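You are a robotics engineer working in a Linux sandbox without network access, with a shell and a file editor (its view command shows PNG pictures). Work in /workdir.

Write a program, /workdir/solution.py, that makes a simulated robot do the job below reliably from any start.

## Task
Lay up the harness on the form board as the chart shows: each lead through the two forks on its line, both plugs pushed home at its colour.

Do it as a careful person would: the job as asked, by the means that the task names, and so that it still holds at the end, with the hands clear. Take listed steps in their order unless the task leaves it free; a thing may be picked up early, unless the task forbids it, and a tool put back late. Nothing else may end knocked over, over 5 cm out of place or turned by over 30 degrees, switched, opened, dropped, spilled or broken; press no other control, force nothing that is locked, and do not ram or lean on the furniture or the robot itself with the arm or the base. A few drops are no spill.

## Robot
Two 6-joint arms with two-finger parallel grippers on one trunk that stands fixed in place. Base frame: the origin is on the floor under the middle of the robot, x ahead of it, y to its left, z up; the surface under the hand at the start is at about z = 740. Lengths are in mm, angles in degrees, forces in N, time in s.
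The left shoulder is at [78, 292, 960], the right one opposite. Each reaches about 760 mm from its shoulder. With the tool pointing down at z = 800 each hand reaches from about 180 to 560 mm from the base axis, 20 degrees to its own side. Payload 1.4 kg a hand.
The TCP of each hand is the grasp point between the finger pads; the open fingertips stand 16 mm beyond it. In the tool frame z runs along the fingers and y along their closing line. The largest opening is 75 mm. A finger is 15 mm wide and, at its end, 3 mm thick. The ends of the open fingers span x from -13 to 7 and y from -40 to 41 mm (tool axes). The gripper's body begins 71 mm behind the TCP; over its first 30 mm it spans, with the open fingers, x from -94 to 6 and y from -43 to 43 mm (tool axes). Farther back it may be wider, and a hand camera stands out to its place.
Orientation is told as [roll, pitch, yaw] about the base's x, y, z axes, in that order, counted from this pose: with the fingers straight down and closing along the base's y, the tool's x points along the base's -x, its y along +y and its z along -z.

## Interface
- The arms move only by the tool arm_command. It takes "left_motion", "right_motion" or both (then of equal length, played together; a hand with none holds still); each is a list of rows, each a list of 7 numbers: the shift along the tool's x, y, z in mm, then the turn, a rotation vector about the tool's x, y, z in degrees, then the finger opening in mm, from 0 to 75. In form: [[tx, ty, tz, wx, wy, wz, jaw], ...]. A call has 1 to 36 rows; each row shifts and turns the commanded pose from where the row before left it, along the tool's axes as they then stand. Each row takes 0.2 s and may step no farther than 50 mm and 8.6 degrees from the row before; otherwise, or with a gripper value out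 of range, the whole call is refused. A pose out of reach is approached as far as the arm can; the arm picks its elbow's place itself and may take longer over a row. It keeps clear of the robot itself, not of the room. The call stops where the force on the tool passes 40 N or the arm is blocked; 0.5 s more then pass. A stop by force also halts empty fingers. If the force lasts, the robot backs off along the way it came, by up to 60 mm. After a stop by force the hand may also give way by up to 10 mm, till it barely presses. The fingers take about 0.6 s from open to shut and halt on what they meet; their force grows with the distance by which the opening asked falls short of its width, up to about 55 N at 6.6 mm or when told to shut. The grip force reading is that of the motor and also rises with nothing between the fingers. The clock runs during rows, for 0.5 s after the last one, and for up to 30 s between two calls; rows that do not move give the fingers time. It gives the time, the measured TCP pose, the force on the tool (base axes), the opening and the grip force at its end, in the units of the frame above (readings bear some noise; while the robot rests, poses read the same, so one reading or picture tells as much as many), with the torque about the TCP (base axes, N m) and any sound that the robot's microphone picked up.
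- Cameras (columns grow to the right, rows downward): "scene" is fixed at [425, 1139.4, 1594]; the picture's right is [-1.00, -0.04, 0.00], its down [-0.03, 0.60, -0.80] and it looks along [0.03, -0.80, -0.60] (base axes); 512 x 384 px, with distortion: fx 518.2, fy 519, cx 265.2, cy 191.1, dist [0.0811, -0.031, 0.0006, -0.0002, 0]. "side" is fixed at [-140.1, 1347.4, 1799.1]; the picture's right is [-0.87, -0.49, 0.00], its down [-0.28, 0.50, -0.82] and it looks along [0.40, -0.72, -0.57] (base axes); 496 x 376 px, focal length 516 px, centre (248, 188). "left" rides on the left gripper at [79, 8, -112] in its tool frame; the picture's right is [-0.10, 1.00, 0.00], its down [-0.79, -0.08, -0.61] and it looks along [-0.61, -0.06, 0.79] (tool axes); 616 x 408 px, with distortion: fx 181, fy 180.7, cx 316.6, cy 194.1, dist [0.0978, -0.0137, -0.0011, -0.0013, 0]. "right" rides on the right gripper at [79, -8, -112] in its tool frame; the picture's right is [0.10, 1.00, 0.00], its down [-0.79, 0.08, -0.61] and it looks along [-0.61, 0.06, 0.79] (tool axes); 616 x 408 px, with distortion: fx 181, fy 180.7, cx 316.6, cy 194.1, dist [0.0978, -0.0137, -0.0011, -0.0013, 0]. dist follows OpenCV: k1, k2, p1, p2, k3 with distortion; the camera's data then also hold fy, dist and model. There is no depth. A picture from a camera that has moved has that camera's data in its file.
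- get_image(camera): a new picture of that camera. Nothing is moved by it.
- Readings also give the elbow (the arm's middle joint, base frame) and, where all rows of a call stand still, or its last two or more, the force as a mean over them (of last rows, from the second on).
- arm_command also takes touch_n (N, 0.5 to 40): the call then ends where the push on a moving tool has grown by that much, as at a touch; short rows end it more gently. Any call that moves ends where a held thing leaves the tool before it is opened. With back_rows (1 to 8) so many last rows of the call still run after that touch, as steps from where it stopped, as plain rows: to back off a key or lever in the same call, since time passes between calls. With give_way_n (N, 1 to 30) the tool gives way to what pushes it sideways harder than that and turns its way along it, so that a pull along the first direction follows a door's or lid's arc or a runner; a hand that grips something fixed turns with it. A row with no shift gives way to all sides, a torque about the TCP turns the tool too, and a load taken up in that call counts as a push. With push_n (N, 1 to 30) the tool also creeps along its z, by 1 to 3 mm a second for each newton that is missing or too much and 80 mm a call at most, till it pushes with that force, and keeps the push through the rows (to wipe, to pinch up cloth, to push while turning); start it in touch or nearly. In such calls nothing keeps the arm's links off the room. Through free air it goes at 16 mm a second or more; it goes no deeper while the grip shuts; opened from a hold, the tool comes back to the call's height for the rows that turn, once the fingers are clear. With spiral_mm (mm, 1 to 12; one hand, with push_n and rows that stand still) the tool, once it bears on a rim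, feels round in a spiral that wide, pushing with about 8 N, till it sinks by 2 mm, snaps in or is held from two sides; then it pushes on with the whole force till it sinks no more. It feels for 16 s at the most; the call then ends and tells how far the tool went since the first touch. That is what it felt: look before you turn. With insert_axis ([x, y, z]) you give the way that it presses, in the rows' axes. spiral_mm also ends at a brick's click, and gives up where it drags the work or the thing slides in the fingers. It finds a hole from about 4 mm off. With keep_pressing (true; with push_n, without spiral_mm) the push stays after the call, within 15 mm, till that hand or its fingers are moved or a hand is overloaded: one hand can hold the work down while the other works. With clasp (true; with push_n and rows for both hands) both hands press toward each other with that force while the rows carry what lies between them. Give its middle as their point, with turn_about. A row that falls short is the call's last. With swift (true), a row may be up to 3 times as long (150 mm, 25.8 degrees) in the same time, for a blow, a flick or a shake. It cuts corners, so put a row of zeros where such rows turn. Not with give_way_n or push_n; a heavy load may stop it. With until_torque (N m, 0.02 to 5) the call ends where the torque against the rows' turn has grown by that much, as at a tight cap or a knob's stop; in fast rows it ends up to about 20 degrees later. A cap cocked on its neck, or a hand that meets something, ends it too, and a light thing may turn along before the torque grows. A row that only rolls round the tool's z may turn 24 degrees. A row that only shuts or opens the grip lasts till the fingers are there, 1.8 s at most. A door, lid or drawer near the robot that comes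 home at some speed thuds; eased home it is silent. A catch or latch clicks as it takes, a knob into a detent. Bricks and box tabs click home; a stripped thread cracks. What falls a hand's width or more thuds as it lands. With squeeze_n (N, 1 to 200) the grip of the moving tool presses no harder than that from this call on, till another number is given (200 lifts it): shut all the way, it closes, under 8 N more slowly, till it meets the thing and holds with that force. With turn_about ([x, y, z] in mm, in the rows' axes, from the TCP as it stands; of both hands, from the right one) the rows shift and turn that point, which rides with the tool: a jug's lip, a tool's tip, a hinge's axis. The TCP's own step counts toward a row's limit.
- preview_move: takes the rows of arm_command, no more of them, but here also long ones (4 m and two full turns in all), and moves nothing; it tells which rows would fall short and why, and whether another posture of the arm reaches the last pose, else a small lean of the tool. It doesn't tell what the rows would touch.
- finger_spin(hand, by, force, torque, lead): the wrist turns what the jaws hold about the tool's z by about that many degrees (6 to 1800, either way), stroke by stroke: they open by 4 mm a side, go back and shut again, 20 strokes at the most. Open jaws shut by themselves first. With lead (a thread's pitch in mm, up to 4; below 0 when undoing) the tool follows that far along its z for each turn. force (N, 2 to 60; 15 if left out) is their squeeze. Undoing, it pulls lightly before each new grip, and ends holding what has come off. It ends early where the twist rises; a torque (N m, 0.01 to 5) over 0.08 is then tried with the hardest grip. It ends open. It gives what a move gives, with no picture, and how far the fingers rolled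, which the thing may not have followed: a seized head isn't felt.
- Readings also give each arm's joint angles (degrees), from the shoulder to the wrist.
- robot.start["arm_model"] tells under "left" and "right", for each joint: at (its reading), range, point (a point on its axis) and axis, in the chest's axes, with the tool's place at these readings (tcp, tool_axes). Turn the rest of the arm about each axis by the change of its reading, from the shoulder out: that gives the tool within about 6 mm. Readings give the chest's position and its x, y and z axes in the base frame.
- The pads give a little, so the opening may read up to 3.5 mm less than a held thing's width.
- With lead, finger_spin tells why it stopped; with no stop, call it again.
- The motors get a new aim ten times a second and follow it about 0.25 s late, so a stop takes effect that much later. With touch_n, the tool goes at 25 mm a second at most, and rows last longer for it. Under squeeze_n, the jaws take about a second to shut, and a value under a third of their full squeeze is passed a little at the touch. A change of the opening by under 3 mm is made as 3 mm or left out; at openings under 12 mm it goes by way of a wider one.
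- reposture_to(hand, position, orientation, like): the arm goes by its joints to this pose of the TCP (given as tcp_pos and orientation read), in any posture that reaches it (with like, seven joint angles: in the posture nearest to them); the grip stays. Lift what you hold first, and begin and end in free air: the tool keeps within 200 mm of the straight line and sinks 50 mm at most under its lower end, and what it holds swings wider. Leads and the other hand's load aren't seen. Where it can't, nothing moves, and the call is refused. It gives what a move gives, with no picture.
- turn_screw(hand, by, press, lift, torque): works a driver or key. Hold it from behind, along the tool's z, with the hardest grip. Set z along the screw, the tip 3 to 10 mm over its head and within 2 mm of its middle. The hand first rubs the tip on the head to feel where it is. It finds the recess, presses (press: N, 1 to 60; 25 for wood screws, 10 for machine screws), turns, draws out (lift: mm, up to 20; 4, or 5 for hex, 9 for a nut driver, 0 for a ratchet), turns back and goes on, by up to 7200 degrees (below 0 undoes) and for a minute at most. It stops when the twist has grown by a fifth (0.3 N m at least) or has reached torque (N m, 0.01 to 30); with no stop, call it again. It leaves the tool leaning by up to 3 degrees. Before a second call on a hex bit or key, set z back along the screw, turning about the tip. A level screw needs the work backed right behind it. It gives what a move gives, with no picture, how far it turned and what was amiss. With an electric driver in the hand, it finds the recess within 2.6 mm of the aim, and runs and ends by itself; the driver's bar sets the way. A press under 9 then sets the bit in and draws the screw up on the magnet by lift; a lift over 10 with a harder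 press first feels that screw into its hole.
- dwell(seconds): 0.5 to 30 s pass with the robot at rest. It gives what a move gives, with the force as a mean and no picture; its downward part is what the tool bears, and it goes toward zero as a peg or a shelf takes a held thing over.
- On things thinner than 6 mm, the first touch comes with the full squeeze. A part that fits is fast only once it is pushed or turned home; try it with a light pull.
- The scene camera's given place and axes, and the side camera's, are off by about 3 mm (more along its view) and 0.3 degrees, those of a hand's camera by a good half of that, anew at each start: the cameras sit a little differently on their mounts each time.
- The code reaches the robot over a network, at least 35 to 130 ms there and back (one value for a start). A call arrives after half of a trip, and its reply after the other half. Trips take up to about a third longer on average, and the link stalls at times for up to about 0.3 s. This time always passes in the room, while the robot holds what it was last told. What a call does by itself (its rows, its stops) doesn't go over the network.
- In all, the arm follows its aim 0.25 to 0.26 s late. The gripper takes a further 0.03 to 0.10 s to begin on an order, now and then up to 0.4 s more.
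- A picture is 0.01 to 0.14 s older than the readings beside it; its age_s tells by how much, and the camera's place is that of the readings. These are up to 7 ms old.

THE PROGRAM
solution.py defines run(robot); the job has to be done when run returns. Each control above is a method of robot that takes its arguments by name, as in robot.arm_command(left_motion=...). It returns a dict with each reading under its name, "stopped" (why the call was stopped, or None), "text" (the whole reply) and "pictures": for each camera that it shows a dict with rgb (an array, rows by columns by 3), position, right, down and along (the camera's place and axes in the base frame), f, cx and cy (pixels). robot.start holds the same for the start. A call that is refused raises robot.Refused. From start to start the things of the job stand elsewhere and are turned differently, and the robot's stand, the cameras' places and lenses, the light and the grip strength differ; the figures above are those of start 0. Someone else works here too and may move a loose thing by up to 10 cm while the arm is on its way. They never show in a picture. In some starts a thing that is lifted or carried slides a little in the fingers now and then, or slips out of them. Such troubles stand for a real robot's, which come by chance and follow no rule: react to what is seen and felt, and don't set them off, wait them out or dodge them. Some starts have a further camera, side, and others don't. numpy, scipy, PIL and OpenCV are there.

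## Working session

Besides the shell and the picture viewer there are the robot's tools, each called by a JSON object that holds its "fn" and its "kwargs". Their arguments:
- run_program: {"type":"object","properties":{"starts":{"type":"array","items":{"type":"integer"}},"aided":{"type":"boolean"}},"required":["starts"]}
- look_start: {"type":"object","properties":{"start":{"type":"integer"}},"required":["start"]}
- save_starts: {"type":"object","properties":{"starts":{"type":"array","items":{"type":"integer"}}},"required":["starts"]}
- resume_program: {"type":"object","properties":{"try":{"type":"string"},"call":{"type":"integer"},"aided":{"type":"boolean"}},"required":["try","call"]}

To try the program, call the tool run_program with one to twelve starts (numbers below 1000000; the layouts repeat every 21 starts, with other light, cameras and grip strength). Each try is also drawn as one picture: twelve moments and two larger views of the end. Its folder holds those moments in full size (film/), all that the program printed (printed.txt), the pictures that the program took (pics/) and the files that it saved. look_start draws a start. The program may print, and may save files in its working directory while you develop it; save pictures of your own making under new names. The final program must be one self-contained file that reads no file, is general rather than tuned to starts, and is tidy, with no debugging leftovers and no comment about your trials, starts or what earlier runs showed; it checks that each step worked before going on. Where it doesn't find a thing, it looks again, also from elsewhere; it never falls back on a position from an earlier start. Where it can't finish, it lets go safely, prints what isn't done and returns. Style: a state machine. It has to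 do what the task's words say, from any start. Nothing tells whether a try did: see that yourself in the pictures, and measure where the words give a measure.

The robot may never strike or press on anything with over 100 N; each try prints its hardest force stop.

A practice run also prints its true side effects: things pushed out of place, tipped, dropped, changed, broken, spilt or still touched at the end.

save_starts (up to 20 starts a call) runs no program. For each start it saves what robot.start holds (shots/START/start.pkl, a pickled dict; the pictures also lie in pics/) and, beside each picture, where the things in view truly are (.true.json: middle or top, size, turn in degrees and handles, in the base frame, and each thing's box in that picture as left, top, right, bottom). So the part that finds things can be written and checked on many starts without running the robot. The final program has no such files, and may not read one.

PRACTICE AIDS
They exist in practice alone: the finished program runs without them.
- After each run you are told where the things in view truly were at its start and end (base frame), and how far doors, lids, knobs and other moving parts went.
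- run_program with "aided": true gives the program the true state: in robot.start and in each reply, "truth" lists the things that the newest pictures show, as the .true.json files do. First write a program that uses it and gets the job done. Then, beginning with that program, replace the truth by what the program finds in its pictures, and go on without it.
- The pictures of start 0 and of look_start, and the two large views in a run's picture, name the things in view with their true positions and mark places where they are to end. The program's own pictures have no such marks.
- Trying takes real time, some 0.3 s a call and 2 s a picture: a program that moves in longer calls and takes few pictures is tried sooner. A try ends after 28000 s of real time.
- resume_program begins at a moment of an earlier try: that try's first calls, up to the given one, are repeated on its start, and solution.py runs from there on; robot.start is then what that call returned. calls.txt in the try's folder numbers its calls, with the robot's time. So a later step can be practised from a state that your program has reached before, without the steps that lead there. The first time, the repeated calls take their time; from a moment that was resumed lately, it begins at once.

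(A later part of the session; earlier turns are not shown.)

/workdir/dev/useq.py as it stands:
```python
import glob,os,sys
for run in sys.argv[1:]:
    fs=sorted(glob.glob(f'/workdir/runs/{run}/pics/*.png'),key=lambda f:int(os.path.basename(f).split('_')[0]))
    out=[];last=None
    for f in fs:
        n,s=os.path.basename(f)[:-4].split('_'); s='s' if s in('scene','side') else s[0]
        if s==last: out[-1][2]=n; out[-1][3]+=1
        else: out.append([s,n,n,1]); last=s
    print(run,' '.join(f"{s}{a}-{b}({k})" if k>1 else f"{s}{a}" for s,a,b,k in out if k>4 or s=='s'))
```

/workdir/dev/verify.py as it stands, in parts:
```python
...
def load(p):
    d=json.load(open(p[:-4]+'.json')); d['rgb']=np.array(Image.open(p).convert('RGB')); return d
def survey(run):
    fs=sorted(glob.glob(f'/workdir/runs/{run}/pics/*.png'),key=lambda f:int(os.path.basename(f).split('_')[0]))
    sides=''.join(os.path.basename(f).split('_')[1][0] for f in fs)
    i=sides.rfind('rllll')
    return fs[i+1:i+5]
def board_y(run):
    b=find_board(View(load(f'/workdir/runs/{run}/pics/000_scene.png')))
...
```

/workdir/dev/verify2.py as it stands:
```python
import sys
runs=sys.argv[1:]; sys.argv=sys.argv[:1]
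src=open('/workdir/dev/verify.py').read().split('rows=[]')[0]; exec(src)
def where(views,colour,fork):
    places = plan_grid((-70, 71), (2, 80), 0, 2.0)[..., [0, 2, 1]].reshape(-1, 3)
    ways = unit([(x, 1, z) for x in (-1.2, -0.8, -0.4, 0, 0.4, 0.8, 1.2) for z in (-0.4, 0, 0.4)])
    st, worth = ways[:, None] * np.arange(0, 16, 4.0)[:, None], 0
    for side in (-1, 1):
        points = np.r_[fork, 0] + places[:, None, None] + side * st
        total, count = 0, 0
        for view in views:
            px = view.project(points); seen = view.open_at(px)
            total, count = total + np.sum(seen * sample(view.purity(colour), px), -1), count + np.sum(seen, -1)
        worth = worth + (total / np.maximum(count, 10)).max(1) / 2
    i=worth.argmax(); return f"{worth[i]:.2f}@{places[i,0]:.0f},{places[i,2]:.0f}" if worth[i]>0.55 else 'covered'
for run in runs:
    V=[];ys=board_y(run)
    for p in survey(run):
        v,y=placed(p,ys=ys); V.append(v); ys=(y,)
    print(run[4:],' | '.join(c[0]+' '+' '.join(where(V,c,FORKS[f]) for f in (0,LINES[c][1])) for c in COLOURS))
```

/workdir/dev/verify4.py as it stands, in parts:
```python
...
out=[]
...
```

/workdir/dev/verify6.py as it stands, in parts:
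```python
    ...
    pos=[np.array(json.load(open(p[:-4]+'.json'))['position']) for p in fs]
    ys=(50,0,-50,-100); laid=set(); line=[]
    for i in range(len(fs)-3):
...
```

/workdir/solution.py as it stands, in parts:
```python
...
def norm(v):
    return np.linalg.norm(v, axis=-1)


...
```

View /workdir/tmp/va.png

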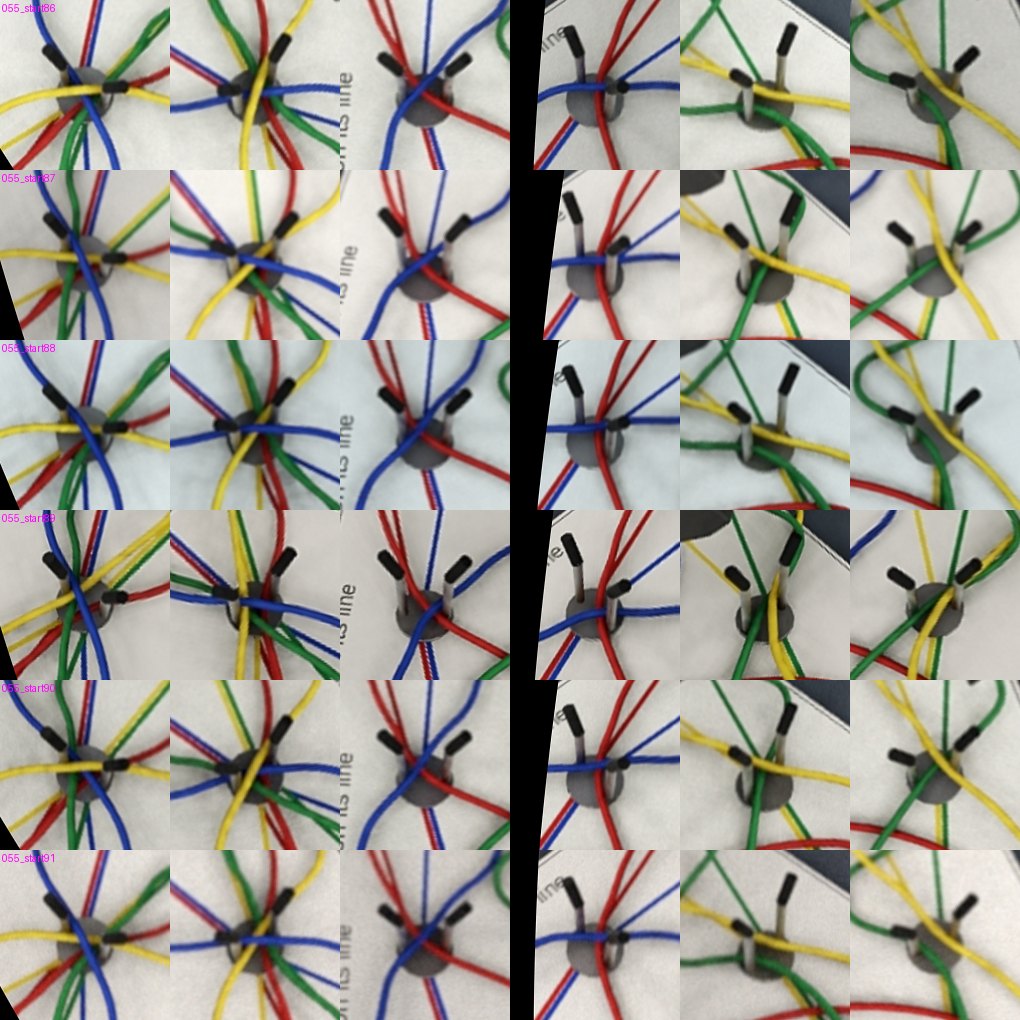

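View /workdir/tmp/v.png

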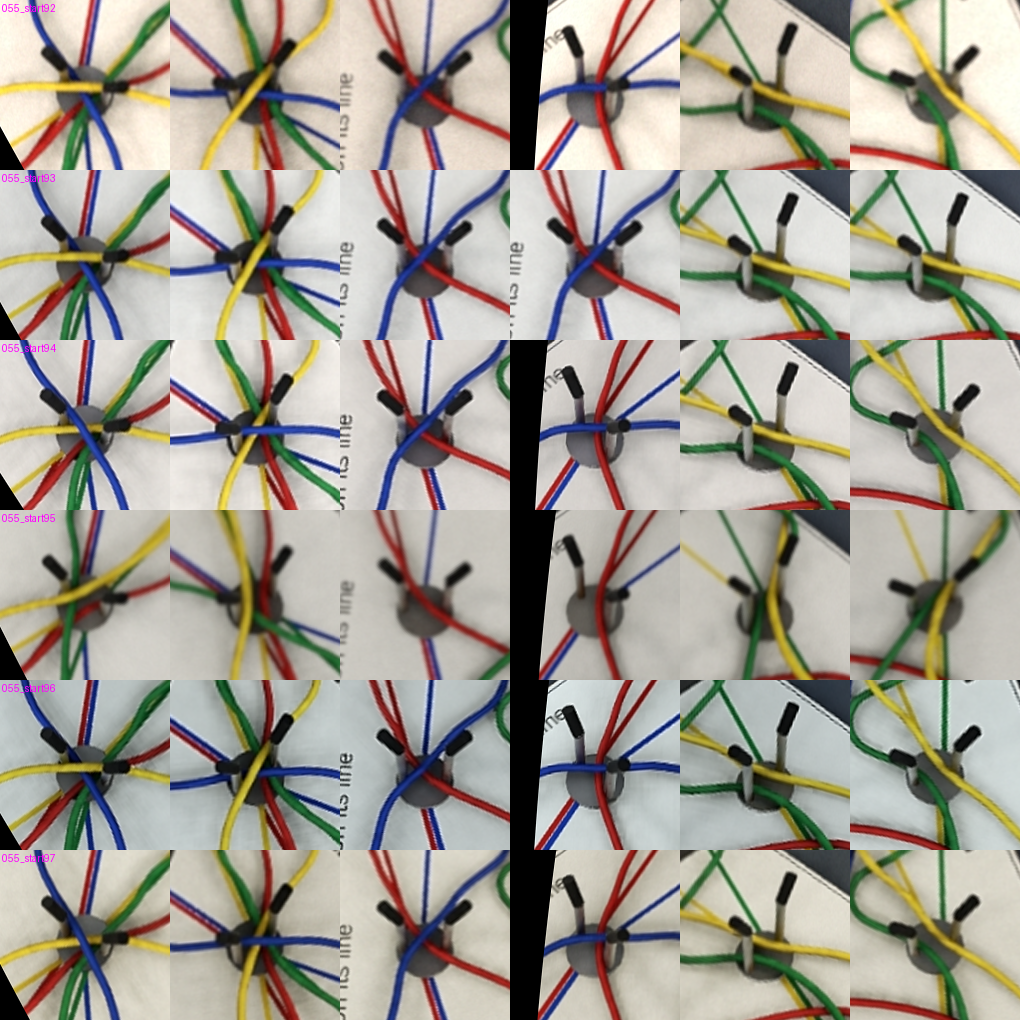

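```bash
cd /workdir; sleep 30; cat tmp/v2.txt; python3 dev/useq.py $(ls runs | grep '^055_'); cat runs/055_*/printed.txt; grep -v -E 'arm_command$|get_image$' runs/055_start87/calls.txt | head
```

```text
start86 r covered 0.90@-6,2 | g covered 0.85@4,2 | b covered 0.98@10,4 | y 0.80@2,4 1.00@-4,6
start87 r covered 0.97@-8,2 | g covered 1.00@8,2 | b 0.74@0,12 0.99@10,6 | y 0.57@12,2 1.00@-8,10
start88 r covered 0.93@-6,2 | g covered 0.88@4,2 | b 0.72@-2,8 0.99@10,4 | y 0.57@6,2 1.00@-8,4
start89 r covered 0.82@-6,2 | g covered 0.90@8,4 | b 0.74@0,8 0.88@0,2 | y 0.68@8,2 1.00@-2,4
start90 r covered 0.95@-6,2 | g covered 0.98@8,4 | b covered 1.00@10,4 | y 0.79@4,8 1.00@-8,8
start91 r covered 0.88@-6,2 | g covered 0.81@4,2 | b 0.71@0,10 0.97@8,8 | y covered 1.00@-4,6
start92 r covered 0.91@-6,2 | g covered 0.83@4,2 | b covered 1.00@10,4 | y 0.75@2,12 1.00@-6,2
start93 r covered 1.00@10,46 | g covered 0.88@4,2 | b covered 1.00@4,10 | y 0.78@4,10 1.00@-10,2
start94 r covered 0.89@-6,2 | g covered 0.85@4,2 | b 0.72@-2,6 1.00@8,6 | y covered 1.00@-8,2
start95 r 0.65@-8,8 1.00@-6,2 | g covered 0.85@8,2 | b covered covered | y 0.80@2,14 1.00@-2,4
start96 r covered 0.89@-6,2 | g covered 0.88@4,2 | b covered 1.00@10,6 | y 0.79@4,6 1.00@-10,2
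start97 r covered 0.89@-6,2 | g covered 0.84@4,2 | b 0.70@2,14 0.98@10,4 | y 0.57@2,2 1.00@-6,6
055_start86 s000 s000 s027-028(2) r043-077(7) r084-124(8) l157-174(8) r178-195(8) s219-220(2) l252-265(7) r267-287(10) s307-308(2) l374-389(8) r391-405(7) s427-428(2) l432-452(6) s457-458(2) s463-464(2) l496-509(7) r512-529(9) l541-551(5)
055_start87 s000 s000 s027-028(2) l067-080(6) r084-097(6) s122-123(2) s128-129(2) l164-175(6) r177-191(7) s212-213(2) l217-247(7) l303-314(6) r318-330(7) s352-353(2) l367-388(5) s409-410(2) l442-455(7) r457-478(10) l492-502(5)
055_start88 s000 s000 s026-027(2) l063-077(6) r081-096(7) s121-122(2) l156-189(16) r191-206(8) s227-228(2) l298-310(6) r313-326(7) s347-348(2) l416-427(6) r429-465(18) l478-488(5)
055_start89 s000 s000 s029-030(2) l068-086(8) r090-107(8) s132-133(2) l169-183(7) r185-205(10) s226-227(2) l231-252(6) s256-257(2) s262-263(2) l296-308(6) r311-324(7) s345-346(2) s388-389(2) l421-432(6) r434-457(11) l470-480(5)
055_start90 s000 s000 s026-027(2) l065-080(7) r084-104(9) s130-131(2) l166-177(6) r179-190(6) s211-212(2) l281-294(7) r297-308(6) s331-332(2) l403-419(8) r422-439(9) l452-461(5)
055_start91 s000 s000 s026-027(2) l091-104(6) r107-125(8) s150-151(2) l187-198(6) r201-214(7) s235-236(2) l303-317(7) r320-333(7) s354-355(2) l421-432(6) r434-447(7) l461-470(5)
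055_start92 s000 s000 s026-027(2) l064-078(6) r082-097(7) s122-123(2) l157-173(8) r175-189(7) s210-211(2) l280-293(7) r295-309(7) s332-333(2) s383-384(2) l414-423(5) r427-437(6) l450-459(5)
055_start93 s000 s000 s027-028(2) l068-087(8) r091-104(6) s129-130(2) r132-143(5) l166-177(6) r179-192(7) s213-214(2) l272-283(7) r286-297(6) s320-321(2) l390-402(6) r405-422(9) l436-446(6)
055_start94 s000 s000 s027-028(2) l064-088(10) r092-110(8) s134-135(2) l170-183(7) r185-199(7) s220-221(2) l289-304(7) r307-318(6) s339-340(2) l408-421(7) r423-437(7) l450-460(5)
055_start95 s000 s000 s026-027(2) l065-101(16) r104-124(9) s148-149(2) l182-193(6) r196-211(8) l223-231(5) s233-234(2) l290-303(7) r306-321(8) l334-343(5)
055_start96 s000 s000 s026-027(2) l066-079(6) r083-098(7) l114-122(5) s124-125(2) l160-175(8) r178-189(6) s210-211(2) l225-236(5) l266-279(7) r281-293(6) s315-316(2) l381-395(7) r398-411(7) l423-433(5)
055_start97 s000 s000 s027-028(2) l066-084(8) r088-101(6) s126-127(2) l162-176(7) r178-189(6) s211-212(2) r226-246(5) s261-262(2) s265-266(2) l288-302(7) r305-318(7) s339-340(2) s375-376(2) s395-396(2) l427-437(6) r440-462(10) l475-485(5)
Not done: the blue lead, which is caught in the chart.
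1 1.6 s reposture_to
2 2.4 s reposture_to
69 82.4 s reposture_to
87 107.3 s reposture_to
90 109.5 s reposture_to
280 359.2 s reposture_to
299 387.2 s reposture_to
352 458.1 s reposture_to
354 463.3 s reposture_to
439 607.3 s reposture_to
```

View /workdir/runs/055_start87/film.png

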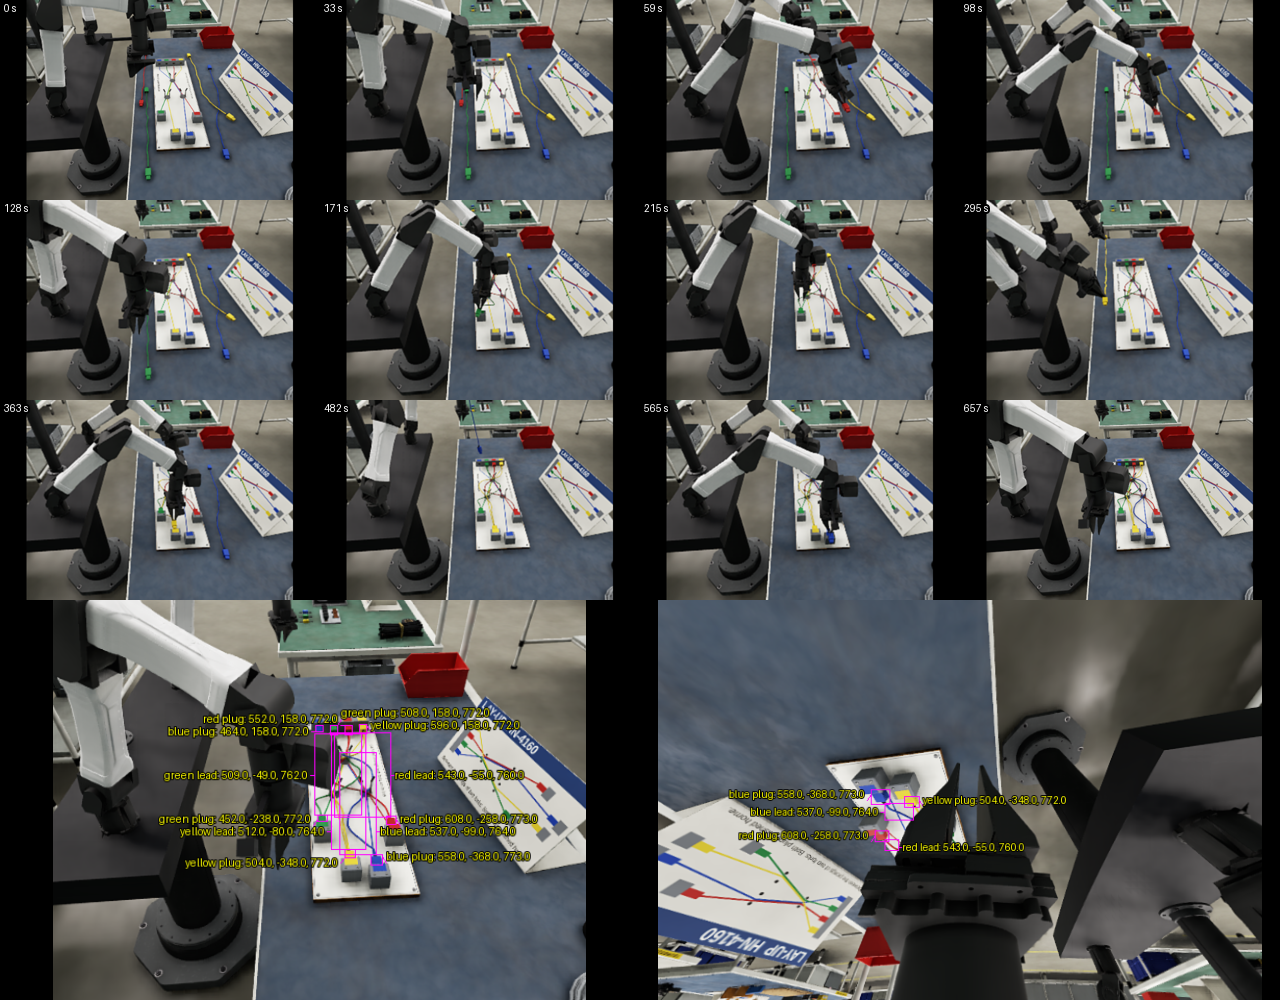

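```bash
cd /workdir; python3 - <<'E'
s=open('dev/verify.py').read()
s=s.replace("    return fs[i+1:i+5]\n","""    out=[]
    for f in fs[i+1:i+8]:
        if 'left' not in f: break
        p=np.array(json.load(open(f[:-4]+'.json'))['position'])
        if out and norm(p-last)<30: out[-1]=f
        else: out.append(f)
        last=p
    return out[:4]
""")
open('dev/verify.py','w').write(s)
E
python3 dev/verify2.py 055_start93; cmp solution.py tmp/final_v2.py && echo same
```

```text
start93 r covered 0.92@-6,2 | g covered 0.87@4,2 | b covered 1.00@10,4 | y 0.78@4,10 1.00@-10,2
same
```

{"fn": "run_program", "kwargs": {"starts": [98,99,100,101,102,103,104,106,107,108,109,126]}}

```text
start 98: the program ran to its end; ended at 442 s after 311 calls; force stops 0; side effects: none; picture: runs/056_start98/film.png
truly, at the start (base frame, mm): red lead middle [375.0, 175.0, 743.0]; red plug middle [388.0, 419.0, 747.0], turned -3.0 degrees; red plug middle [362.0, -70.0, 747.0], turned 177.0 degrees; blue lead middle [659.0, -89.0, 743.0]; blue plug middle [666.0, 218.0, 747.0], turned -1.0 degrees; blue plug middle [652.0, -397.0, 747.0], turned 179.0 degrees; yellow lead middle [777.0, 43.0, 743.0]; yellow plug middle [788.0, 338.0, 747.0], turned -2.0 degrees; yellow plug middle [768.0, -250.0, 748.0], turned 166.0 degrees; green lead middle [387.0, -238.0, 743.0]; green plug middle [386.0, -3.0, 747.0], turned 0.0 degrees; green plug middle [389.0, -473.0, 747.0], turned -180.0 degrees
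truly, at the end (base frame, mm): red lead middle [544.0, 45.0, 760.0]; red plug middle [552.0, 258.0, 772.0], turned 0.0 degrees; red plug middle [608.0, -158.0, 772.0], turned -180.0 degrees; blue lead middle [548.0, 10.0, 763.0]; blue plug middle [464.0, 258.0, 772.0], turned 0.0 degrees; blue plug middle [558.0, -268.0, 773.0], turned -180.0 degrees; yellow lead middle [777.0, 43.0, 743.0]; yellow plug middle [788.0, 338.0, 747.0], turned -2.0 degrees; yellow plug middle [768.0, -250.0, 748.0], turned 166.0 degrees; green lead middle [509.0, 51.0, 763.0]; green plug middle [508.0, 258.0, 772.0], turned 0.0 degrees; green plug middle [452.0, -138.0, 772.0], turned -180.0 degrees
Not done: the yellow lead, which is caught in the chart.

start 99: the program ran to its end; ended at 651 s after 478 calls; force stops 0; side effects: none; picture: runs/056_start99/film.png
truly, at the start (base frame, mm): red lead middle [376.0, 136.0, 743.0]; red plug middle [399.0, 380.0, 747.0], turned -5.0 degrees; red plug middle [353.0, -108.0, 747.0], turned 175.0 degrees; blue lead middle [654.0, -267.0, 743.0]; blue plug middle [677.0, 39.0, 747.0], turned -4.0 degrees; blue plug middle [632.0, -574.0, 747.0], turned 176.0 degrees; yellow lead middle [720.0, 21.0, 743.0]; yellow plug middle [714.0, 318.0, 747.0], turned 1.0 degrees; yellow plug middle [725.0, -276.0, 747.0], turned -179.0 degrees; green lead middle [412.0, -276.0, 743.0]; green plug middle [397.0, -41.0, 747.0], turned 4.0 degrees; green plug middle [428.0, -511.0, 747.0], turned -176.0 degrees
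truly, at the end (base frame, mm): red lead middle [543.0, -55.0, 760.0]; red plug middle [552.0, 158.0, 772.0], turned 0.0 degrees; red plug middle [608.0, -258.0, 772.0], turned -180.0 degrees; blue lead middle [548.0, -90.0, 763.0]; blue plug middle [464.0, 158.0, 772.0], turned 0.0 degrees; blue plug middle [558.0, -368.0, 772.0], turned -180.0 degrees; yellow lead middle [507.0, -88.0, 765.0]; yellow plug middle [596.0, 158.0, 772.0], turned -1.0 degrees; yellow plug middle [504.0, -348.0, 772.0], turned -179.0 degrees; green lead middle [496.0, -58.0, 762.0]; green plug middle [508.0, 158.0, 772.0], turned 1.0 degrees; green plug middle [451.0, -238.0, 772.0], turned -178.0 degrees

start 100: the program ran to its end; ended at 857 s after 607 calls; force stops 0; side effects: none; picture: runs/056_start100/film.png
truly, at the start (base frame, mm): red lead middle [374.0, 106.0, 743.0]; red plug middle [399.0, 350.0, 747.0], turned -5.0 degrees; red plug middle [355.0, -138.0, 747.0], turned 176.0 degrees; blue lead middle [702.0, -36.0, 743.0]; blue plug middle [728.0, 271.0, 747.0], turned -5.0 degrees; blue plug middle [677.0, -342.0, 747.0], turned 175.0 degrees; yellow lead middle [745.0, 142.0, 743.0]; yellow plug middle [757.0, 439.0, 747.0], turned -2.0 degrees; yellow plug middle [734.0, -155.0, 747.0], turned 178.0 degrees; green lead middle [394.0, -198.0, 743.0]; green plug middle [387.0, 37.0, 747.0], turned 0.0 degrees; green plug middle [404.0, -433.0, 747.0], turned -177.0 degrees
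truly, at the end (base frame, mm): red lead middle [544.0, 46.0, 760.0]; red plug middle [552.0, 257.0, 772.0], turned 0.0 degrees; red plug middle [608.0, -158.0, 773.0], turned -180.0 degrees; blue lead middle [545.0, 8.0, 762.0]; blue plug middle [464.0, 258.0, 772.0], turned 0.0 degrees; blue plug middle [558.0, -268.0, 773.0], turned -180.0 degrees; yellow lead middle [503.0, 1.0, 765.0]; yellow plug middle [596.0, 258.0, 773.0], turned -1.0 degrees; yellow plug middle [504.0, -248.0, 772.0], turned -180.0 degrees; green lead middle [508.0, 50.0, 762.0]; green plug middle [508.0, 258.0, 772.0], turned 0.0 degrees; green plug middle [452.0, -138.0, 772.0], turned -180.0 degrees

start 101: the program ran to its end; ended at 668 s after 478 calls; force stops 1, the hardest at 40 N; side effects: none; picture: runs/056_start101/film.png
truly, at the start (base frame, mm): red lead middle [353.0, 167.0, 743.0]; red plug middle [357.0, 412.0, 747.0], turned -1.0 degrees; red plug middle [349.0, -78.0, 747.0], turned 179.0 degrees; blue lead middle [757.0, -38.0, 743.0]; blue plug middle [795.0, 267.0, 747.0], turned -7.0 degrees; blue plug middle [719.0, -343.0, 747.0], turned 173.0 degrees; yellow lead middle [705.0, 202.0, 743.0]; yellow plug middle [696.0, 499.0, 747.0], turned 2.0 degrees; yellow plug middle [714.0, -95.0, 747.0], turned -178.0 degrees; green lead middle [391.0, -127.0, 743.0]; green plug middle [386.0, 108.0, 747.0], turned 1.0 degrees; green plug middle [396.0, -362.0, 747.0], turned -179.0 degrees
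truly, at the end (base frame, mm): red lead middle [543.0, 95.0, 760.0]; red plug middle [552.0, 308.0, 772.0], turned 0.0 degrees; red plug middle [608.0, -107.0, 773.0], turned -179.0 degrees; blue lead middle [538.0, 52.0, 763.0]; blue plug middle [464.0, 308.0, 772.0], turned 0.0 degrees; blue plug middle [558.0, -218.0, 772.0], turned -179.0 degrees; yellow lead middle [512.0, 70.0, 764.0]; yellow plug middle [596.0, 308.0, 773.0], turned 0.0 degrees; yellow plug middle [504.0, -198.0, 772.0], turned 180.0 degrees; green lead middle [509.0, 101.0, 762.0]; green plug middle [508.0, 308.0, 772.0], turned 0.0 degrees; green plug middle [452.0, -88.0, 772.0], turned -180.0 degrees

start 102: the program ran to its end; ended at 635 s after 453 calls; force stops 0; side effects: none; picture: runs/056_start102/film.png
truly, at the start (base frame, mm): red lead middle [363.0, -11.0, 743.0]; red plug middle [378.0, 234.0, 747.0], turned -3.0 degrees; red plug middle [349.0, -255.0, 747.0], turned 177.0 degrees; blue lead middle [650.0, -308.0, 743.0]; blue plug middle [651.0, -1.0, 747.0], turned 4.0 degrees; blue plug middle [630.0, -614.0, 747.0], turned 175.0 degrees; yellow lead middle [670.0, 109.0, 743.0]; yellow plug middle [633.0, 404.0, 747.0], turned 7.0 degrees; yellow plug middle [705.0, -186.0, 747.0], turned -173.0 degrees; green lead middle [407.0, -278.0, 743.0]; green plug middle [388.0, -43.0, 747.0], turned 5.0 degrees; green plug middle [427.0, -512.0, 747.0], turned -175.0 degrees
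truly, at the end (base frame, mm): red lead middle [544.0, -55.0, 760.0]; red plug middle [552.0, 157.0, 772.0], turned 0.0 degrees; red plug middle [608.0, -258.0, 773.0], turned 180.0 degrees; blue lead middle [534.0, -100.0, 762.0]; blue plug middle [464.0, 158.0, 772.0], turned 0.0 degrees; blue plug middle [557.0, -368.0, 772.0], turned -179.0 degrees; yellow lead middle [513.0, -80.0, 766.0]; yellow plug middle [596.0, 158.0, 772.0], turned 1.0 degrees; yellow plug middle [504.0, -348.0, 772.0], turned -179.0 degrees; green lead middle [509.0, -49.0, 762.0]; green plug middle [508.0, 158.0, 772.0], turned 0.0 degrees; green plug middle [452.0, -238.0, 772.0], turned -180.0 degrees

start 103: the program ran to its end; ended at 601 s after 428 calls; force stops 0; side effects: none; picture: runs/056_start103/film.png
truly, at the start (base frame, mm): red lead middle [359.0, 238.0, 743.0]; red plug middle [361.0, 483.0, 747.0], turned -1.0 degrees; red plug middle [356.0, -7.0, 747.0], turned 179.0 degrees; blue lead middle [681.0, -125.0, 743.0]; blue plug middle [649.0, 181.0, 747.0], turned 7.0 degrees; blue plug middle [705.0, -431.0, 747.0], turned -176.0 degrees; yellow lead middle [682.0, 47.0, 744.0]; yellow plug middle [669.0, 344.0, 747.0], turned 2.0 degrees; yellow plug middle [686.0, -249.0, 750.0], turned -179.0 degrees; green lead middle [388.0, -148.0, 743.0]; green plug middle [384.0, 88.0, 747.0], turned 1.0 degrees; green plug middle [392.0, -383.0, 747.0], turned -179.0 degrees
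truly, at the end (base frame, mm): red lead middle [544.0, 45.0, 760.0]; red plug middle [552.0, 258.0, 772.0], turned 0.0 degrees; red plug middle [609.0, -158.0, 772.0], turned 178.0 degrees; blue lead middle [534.0, 0.0, 764.0]; blue plug middle [464.0, 258.0, 772.0], turned 0.0 degrees; blue plug middle [558.0, -268.0, 773.0], turned 180.0 degrees; yellow lead middle [505.0, 4.0, 763.0]; yellow plug middle [596.0, 257.0, 773.0], turned 0.0 degrees; yellow plug middle [504.0, -248.0, 772.0], turned 180.0 degrees; green lead middle [497.0, 41.0, 762.0]; green plug middle [508.0, 258.0, 772.0], turned 1.0 degrees; green plug middle [452.0, -138.0, 772.0], turned -179.0 degrees

start 104: the program ran to its end; ended at 628 s after 445 calls; force stops 1, the hardest at 40 N; side effects: none; picture: runs/056_start104/film.png
truly, at the start (base frame, mm): red lead middle [402.0, 231.0, 743.0]; red plug middle [439.0, 474.0, 747.0], turned -11.0 degrees; red plug middle [371.0, -12.0, 747.0], turned 173.0 degrees; blue lead middle [726.0, -62.0, 743.0]; blue plug middle [770.0, 243.0, 747.0], turned -8.0 degrees; blue plug middle [681.0, -366.0, 747.0], turned 172.0 degrees; yellow lead middle [782.0, 76.0, 743.0]; yellow plug middle [799.0, 373.0, 747.0], turned -3.0 degrees; yellow plug middle [765.0, -220.0, 747.0], turned 177.0 degrees; green lead middle [389.0, -139.0, 743.0]; green plug middle [382.0, 97.0, 752.0], turned 3.0 degrees; green plug middle [395.0, -374.0, 747.0], turned -179.0 degrees
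truly, at the end (base frame, mm): red lead middle [544.0, 95.0, 762.0]; red plug middle [552.0, 308.0, 772.0], turned 0.0 degrees; red plug middle [608.0, -108.0, 773.0], turned 179.0 degrees; blue lead middle [544.0, 57.0, 762.0]; blue plug middle [464.0, 308.0, 772.0], turned 0.0 degrees; blue plug middle [558.0, -218.0, 772.0], turned -180.0 degrees; yellow lead middle [509.0, 69.0, 764.0]; yellow plug middle [596.0, 308.0, 772.0], turned -1.0 degrees; yellow plug middle [504.0, -198.0, 772.0], turned 180.0 degrees; green lead middle [509.0, 101.0, 760.0]; green plug middle [508.0, 308.0, 772.0], turned 0.0 degrees; green plug middle [452.0, -88.0, 772.0], turned -180.0 degrees

start 106: the program ran to its end; ended at 1398 s after 979 calls; force stops 0; side effects: none; picture: runs/056_start106/film.png
truly, at the start (base frame, mm): red lead middle [360.0, 209.0, 743.0]; red plug middle [366.0, 454.0, 747.0], turned -1.0 degrees; red plug middle [354.0, -36.0, 747.0], turned 179.0 degrees; blue lead middle [660.0, -74.0, 743.0]; blue plug middle [661.0, 233.0, 747.0], turned 0.0 degrees; blue plug middle [658.0, -381.0, 747.0], turned 180.0 degrees; yellow lead middle [749.0, 187.0, 743.0]; yellow plug middle [784.0, 482.0, 747.0], turned -7.0 degrees; yellow plug middle [713.0, -108.0, 747.0], turned 173.0 degrees; green lead middle [393.0, -187.0, 743.0]; green plug middle [384.0, 48.0, 747.0], turned 2.0 degrees; green plug middle [402.0, -423.0, 747.0], turned -178.0 degrees
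truly, at the end (base frame, mm): red lead middle [543.0, 95.0, 760.0]; red plug middle [552.0, 308.0, 772.0], turned 0.0 degrees; red plug middle [608.0, -108.0, 772.0], turned -179.0 degrees; blue lead middle [537.0, 52.0, 762.0]; blue plug middle [464.0, 308.0, 772.0], turned 0.0 degrees; blue plug middle [557.0, -218.0, 772.0], turned -178.0 degrees; yellow lead middle [514.0, 73.0, 767.0]; yellow plug middle [596.0, 308.0, 772.0], turned 0.0 degrees; yellow plug middle [504.0, -198.0, 773.0], turned 180.0 degrees; green lead middle [503.0, 90.0, 762.0]; green plug middle [508.0, 308.0, 772.0], turned 0.0 degrees; green plug middle [452.0, -87.0, 772.0], turned -179.0 degrees

start 107: the program ran to its end; ended at 602 s after 432 calls; force stops 1, the hardest at 40 N; side effects: none; picture: runs/056_start107/film.png
truly, at the start (base frame, mm): red lead middle [374.0, 177.0, 743.0]; red plug middle [395.0, 421.0, 747.0], turned -5.0 degrees; red plug middle [353.0, -67.0, 747.0], turned 175.0 degrees; blue lead middle [719.0, -2.0, 743.0]; blue plug middle [670.0, 300.0, 747.0], turned 9.0 degrees; blue plug middle [749.0, -307.0, 747.0], turned -172.0 degrees; yellow lead middle [700.0, 225.0, 743.0]; yellow plug middle [688.0, 521.0, 747.0], turned 1.0 degrees; yellow plug middle [699.0, -71.0, 747.0], turned -179.0 degrees; green lead middle [401.0, -130.0, 743.0]; green plug middle [398.0, 106.0, 747.0], turned 1.0 degrees; green plug middle [404.0, -365.0, 747.0], turned -179.0 degrees
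truly, at the end (base frame, mm): red lead middle [544.0, 96.0, 760.0]; red plug middle [552.0, 308.0, 772.0], turned 0.0 degrees; red plug middle [608.0, -107.0, 773.0], turned -179.0 degrees; blue lead middle [546.0, 59.0, 763.0]; blue plug middle [464.0, 308.0, 772.0], turned 0.0 degrees; blue plug middle [558.0, -218.0, 773.0], turned -180.0 degrees; yellow lead middle [510.0, 70.0, 763.0]; yellow plug middle [596.0, 308.0, 772.0], turned 1.0 degrees; yellow plug middle [504.0, -198.0, 772.0], turned 180.0 degrees; green lead middle [498.0, 91.0, 761.0]; green plug middle [508.0, 308.0, 772.0], turned 0.0 degrees; green plug middle [452.0, -88.0, 772.0], turned -179.0 degrees

start 108: the program ran to its end; ended at 701 s after 449 calls; force stops 0; side effects: none; picture: runs/056_start108/film.png
truly, at the start (base frame, mm): red lead middle [370.0, 97.0, 743.0]; red plug middle [380.0, 342.0, 747.0], turned -2.0 degrees; red plug middle [360.0, -148.0, 747.0], turned 178.0 degrees; blue lead middle [733.0, -159.0, 743.0]; blue plug middle [768.0, 145.0, 747.0], turned -6.0 degrees; blue plug middle [688.0, -460.0, 747.0], turned 177.0 degrees; yellow lead middle [690.0, 5.0, 743.0]; yellow plug middle [666.0, 299.0, 747.0], turned 7.0 degrees; yellow plug middle [765.0, -273.0, 748.0], turned -146.0 degrees; green lead middle [389.0, -286.0, 743.0]; green plug middle [385.0, -50.0, 747.0], turned 1.0 degrees; green plug middle [392.0, -521.0, 747.0], turned -179.0 degrees
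truly, at the end (base frame, mm): red lead middle [543.0, -54.0, 760.0]; red plug middle [552.0, 158.0, 772.0], turned -1.0 degrees; red plug middle [608.0, -258.0, 773.0], turned -179.0 degrees; blue lead middle [531.0, -101.0, 764.0]; blue plug middle [464.0, 158.0, 772.0], turned 0.0 degrees; blue plug middle [558.0, -368.0, 773.0], turned -179.0 degrees; yellow lead middle [503.0, -100.0, 763.0]; yellow plug middle [596.0, 157.0, 772.0], turned 0.0 degrees; yellow plug middle [504.0, -348.0, 772.0], turned 180.0 degrees; green lead middle [508.0, -49.0, 762.0]; green plug middle [508.0, 158.0, 772.0], turned 0.0 degrees; green plug middle [452.0, -238.0, 772.0], turned -180.0 degrees

start 109: the program ran to its end; ended at 698 s after 492 calls; force stops 2, the hardest at 40 N; side effects: none; picture: runs/056_start109/film.png
truly, at the start (base frame, mm): red lead middle [358.0, 186.0, 743.0]; red plug middle [367.0, 431.0, 747.0], turned -2.0 degrees; red plug middle [349.0, -59.0, 747.0], turned 178.0 degrees; blue lead middle [738.0, -118.0, 743.0]; blue plug middle [743.0, 185.0, 747.0], turned 8.0 degrees; blue plug middle [730.0, -423.0, 747.0], turned -178.0 degrees; yellow lead middle [731.0, 8.0, 744.0]; yellow plug middle [684.0, 299.0, 747.0], turned 8.0 degrees; yellow plug middle [763.0, -282.0, 747.0], turned 171.0 degrees; green lead middle [401.0, -250.0, 743.0]; green plug middle [397.0, -15.0, 747.0], turned 1.0 degrees; green plug middle [404.0, -485.0, 747.0], turned -179.0 degrees
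truly, at the end (base frame, mm): red lead middle [544.0, -5.0, 760.0]; red plug middle [552.0, 207.0, 772.0], turned 1.0 degrees; red plug middle [608.0, -208.0, 772.0], turned 180.0 degrees; blue lead middle [536.0, -50.0, 763.0]; blue plug middle [464.0, 208.0, 772.0], turned 0.0 degrees; blue plug middle [558.0, -318.0, 773.0], turned -180.0 degrees; yellow lead middle [503.0, -50.0, 764.0]; yellow plug middle [596.0, 207.0, 773.0], turned -2.0 degrees; yellow plug middle [504.0, -298.0, 772.0], turned 180.0 degrees; green lead middle [508.0, 0.0, 762.0]; green plug middle [508.0, 208.0, 772.0], turned 0.0 degrees; green plug middle [452.0, -188.0, 772.0], turned -180.0 degrees

start 126: the program ran to its end; ended at 684 s after 486 calls; force stops 0; side effects: none; picture: runs/056_start126/film.png
truly, at the start (base frame, mm): red lead middle [383.0, 181.0, 743.0]; red plug middle [416.0, 424.0, 747.0], turned -8.0 degrees; red plug middle [350.0, -61.0, 747.0], turned 172.0 degrees; blue lead middle [689.0, -54.0, 743.0]; blue plug middle [744.0, 248.0, 747.0], turned -9.0 degrees; blue plug middle [648.0, -358.0, 747.0], turned 170.0 degrees; yellow lead middle [694.0, 65.0, 743.0]; yellow plug middle [698.0, 355.0, 747.0], turned -10.0 degrees; yellow plug middle [715.0, -224.0, 747.0], turned 167.0 degrees; green lead middle [379.0, -75.0, 743.0]; green plug middle [396.0, 160.0, 747.0], turned -4.0 degrees; green plug middle [361.0, -309.0, 747.0], turned 176.0 degrees
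truly, at the end (base frame, mm): red lead middle [543.0, 95.0, 762.0]; red plug middle [552.0, 308.0, 772.0], turned 0.0 degrees; red plug middle [608.0, -108.0, 773.0], turned -180.0 degrees; blue lead middle [548.0, 60.0, 763.0]; blue plug middle [464.0, 308.0, 772.0], turned 0.0 degrees; blue plug middle [558.0, -218.0, 772.0], turned 180.0 degrees; yellow lead middle [512.0, 70.0, 764.0]; yellow plug middle [595.0, 308.0, 772.0], turned -2.0 degrees; yellow plug middle [504.0, -198.0, 772.0], turned -180.0 degrees; green lead middle [508.0, 101.0, 760.0]; green plug middle [508.0, 308.0, 772.0], turned 0.0 degrees; green plug middle [452.0, -88.0, 772.0], turned -180.0 degrees
```

```bash
cd /workdir; R=$(ls runs | grep '^056_' | sort -t t -k3 -n); echo $R; python3 dev/verify2.py $R > tmp/v2.txt & W=170 python3 dev/verify.py $(echo $R | cut -d' ' -f1-6); cp tmp/v.png tmp/va.png; W=170 python3 dev/verify.py $(echo $R | cut -d' ' -f7-12); wait; cat tmp/v2.txt; python3 dev/useq.py 056_start100 056_start106 056_start109
```

```text
056_start98 056_start99 056_start100 056_start101 056_start102 056_start103 056_start104 056_start106 056_start107 056_start108 056_start109 056_start126
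start98 r covered 0.95@-6,2 | g covered 1.00@4,12 | b 0.69@-2,6 1.00@8,6 | y covered covered
start99 r covered 0.99@-8,2 | g covered 0.78@8,4 | b 0.55@-6,2 1.00@8,4 | y 0.77@4,12 1.00@-8,6
start100 r covered 0.95@-6,2 | g covered 0.70@6,2 | b 0.63@-4,2 1.00@8,6 | y 0.80@6,8 0.98@-2,12
start101 r covered 0.89@-6,2 | g covered 0.93@6,4 | b 0.70@0,10 0.99@10,6 | y 0.57@10,2 1.00@-8,6
start102 r covered 0.90@-8,2 | g covered 0.97@10,2 | b covered 0.97@8,6 | y 0.78@8,4 1.00@-6,12
start103 r covered 0.84@-2,4 | g covered 0.83@8,2 | b 0.73@0,10 0.96@4,6 | y 0.71@-6,46 1.00@-6,2
start104 r covered 0.91@-6,2 | g covered 0.87@8,4 | b covered 0.99@6,6 | y 0.77@6,10 1.00@-8,4
start106 r covered 0.89@-6,2 | g covered 0.72@4,4 | b 0.58@4,12 1.00@10,4 | y 0.80@-6,12 1.00@-6,10
start107 r covered 0.95@-6,2 | g covered 0.80@4,2 | b covered 1.00@6,8 | y 0.80@4,4 1.00@-8,2
start108 r covered 0.83@-6,4 | g covered 0.85@8,2 | b 0.74@0,8 0.89@0,6 | y 0.68@8,10 1.00@-2,6
start109 r covered 0.92@-8,2 | g covered 0.62@10,2 | b 0.73@0,10 1.00@8,8 | y 0.68@8,10 1.00@-2,8
start126 r covered 0.96@-6,2 | g covered 0.93@8,4 | b covered 1.00@8,8 | y 0.77@4,10 1.00@-10,2
056_start100 s000 s000 s029-030(2) l067-114(20) r117-173(27) l174-189(8) l237-259(10) r262-276(7) s299-300(2) l334-346(7) r349-367(10) s387-388(2) r390-413(6) l415-426(5) l433-447(5) l456-473(9) r475-486(6) s508-509(2) s553-554(2) l584-601(9) r604-620(9) l632-641(5)
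056_start106 s000 s000 s026-027(2) s032-033(2) r050-085(7) r092-133(8) l166-181(7) r184-204(9) s227-228(2) l261-274(7) r276-296(9) s318-319(2) l333-355(7) l385-393(5) r395-409(7) s431-432(2) r448-468(5) s477-478(2) s496-497(2) l526-539(7) r542-572(16) l585-613(13) r615-633(9) l642-657(5) l665-682(9) r685-697(7) l710-735(12) r737-756(9) l767-783(8) r786-796(6) l808-835(12) r837-855(9) l866-879(7) r882-892(6) l905-916(5) l921-930(5) l942-961(9) r963-979(8) l989-1001(6) r1004-1017(7)
056_start109 s000 s000 s027-028(2) l065-085(8) r089-107(8) s132-133(2) l169-187(9) r190-207(9) s228-229(2) r244-266(5) s286-287(2) s292-293(2) l352-373(10) r376-387(6) s408-409(2) s414-415(2) r417-437(7) s442-443(2) l473-485(7) r488-499(6) l512-522(5)
```

View /workdir/tmp/va.png

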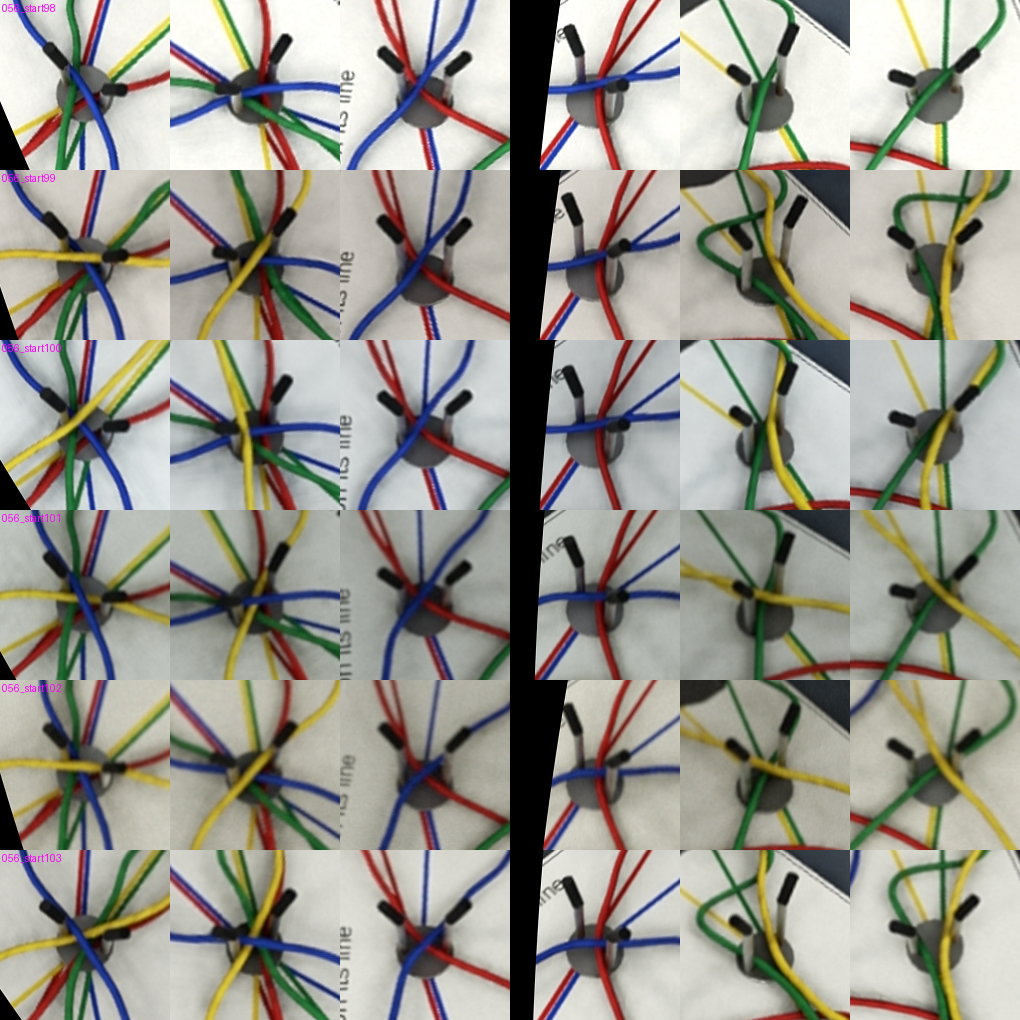

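View /workdir/tmp/v.png

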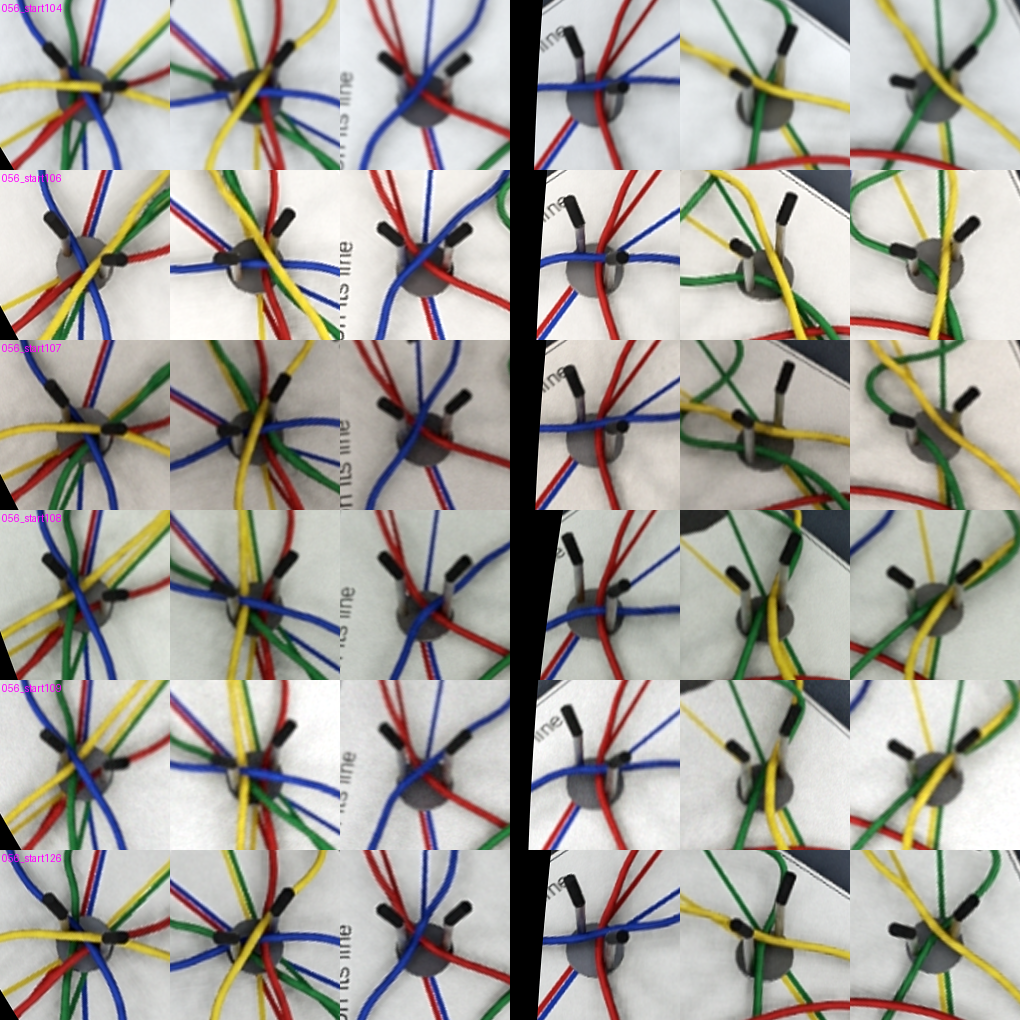

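```bash
cd /workdir; cat dev/verify3.py | head -20; python3 dev/verify3.py 056_start103 0; cp tmp/v.png tmp/va.png; sed -i 's/ys=(50,0,-50,-100); laid/ys=board_y(run); laid/' dev/verify6.py; python3 dev/verify6.py 056_start106 056_start100 056_start103; ls runs/056_start106/pics/*.png | xargs -n1 basename | sort -n | sed 's/_\(.\).*/\1/' | awk '$1+0>=430' | tr '\n' ' '
```

```text
import sys
args=sys.argv[1:]; sys.argv=sys.argv[:1]
exec(open('/workdir/dev/verify.py').read().split('rows=[]')[0])
rows=[]
for run,f in zip(args[::2],map(int,args[1::2])):
    V=[];ys=(50,0,-50,-100)
    for p in survey(run):
        v,y=placed(p,ys=ys); V.append(v); ys=(y,)
    rows.append(np.hstack([rect(v,np.r_[FORKS[f],22],320,48) for v in V]))
Image.fromarray(np.vstack(rows)).save('/workdir/tmp/v.png')
start106 219r 0.70/0.45 1.00/0.69 | 310g 0.72/0.40 0.84/0.57 | 422b 0.71/0.44 1.00/0.89 | 585y!0.79/0.44 0.32/1.00 | 710y!0.72/0.47 0.32/0.99 | 808y!0.70/0.48 0.31/0.98 | 905y!0.71/0.47 0.27/0.99 | 921y!0.70/0.47 0.32/0.95 | 103y 0.80/0.57 1.00/0.78
start100 290r 0.70/0.40 1.00/0.71 | 378g 0.65/0.49 0.97/0.58 | 500b 0.73/0.40 1.00/0.92 | 632y 0.80/0.64 0.98/0.46
start103 110r 0.70/0.40 1.00/0.72 | 200g 0.80/0.40 0.81/0.47 | 320y 0.80/0.80 1.00/0.76 | 447b 0.73/0.43 0.96/0.49
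431s 432s 433l 434r 436l 438l 445l 448r 450r 456r 460r 468r 472l 473r 477s 478s 479l 486r 490r 492r 496s 497s 498l 499r 501r 506r 508l 510l 515l 517l 518r 520l 521r 526l 528l 530l 532l 534l 536l 539l 542r 544r 546r 548r 551r 553r 555r 557r 559r 561r 562r 564r 566r 568r 570r 572r 580l 582r 585l 587l 589l 591l 594l 596l 601l 602l 604l 607l 609l 611l 613l 615r 617r 622r 623r 625r 627r 629r 631r 633r 636l 637r 639l 640r 642l 647l 649l 655l 657l 658r 660l 661r 665l 667l 668l 671l 673l 675l 677l 679l 682l 685r 687r 689r 691r 693r 695r 697r 704l 707r 710l 712l 714l 716l 719l 721l 726l 727l 729l 731l 733l 735l 737r 739r 745r 746r 748r 750r 752r 754r 756r 758l 759r 761l 762l 763r 767l 769l 771l 773l 775l 777l 780l 783l 786r 788r 790r 792r 794r 796r 803l 805r 808l 810l 812l 814l 818l 820l 826l 827l 829l 831l 833l 835l 837r 839r 844r 845r 847r 849r 851r 853r 855r 857l 858r 861l 862r 866l 868l 870l 872l 874l 876l 879l 882r 884r 886r 888r 890r 892r 899l 901r 905l 907l 909l 911l 916l 918r 921l 923l 925l 927l 930l 932r 934l 936r 938l 940r 942l 943l 950l 951l 953l 955l 957l 959l 961l 963r 968r 969r 971r 973r 975r 977r 979r 981l 982r 984l 985r 989l 991l 993l 995l 998l 1001l 1004r 1006r 1008r 1010r 1012r 1014r 1017r 1024l 1027r 1030l 1032l 1034l 1036l 
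```

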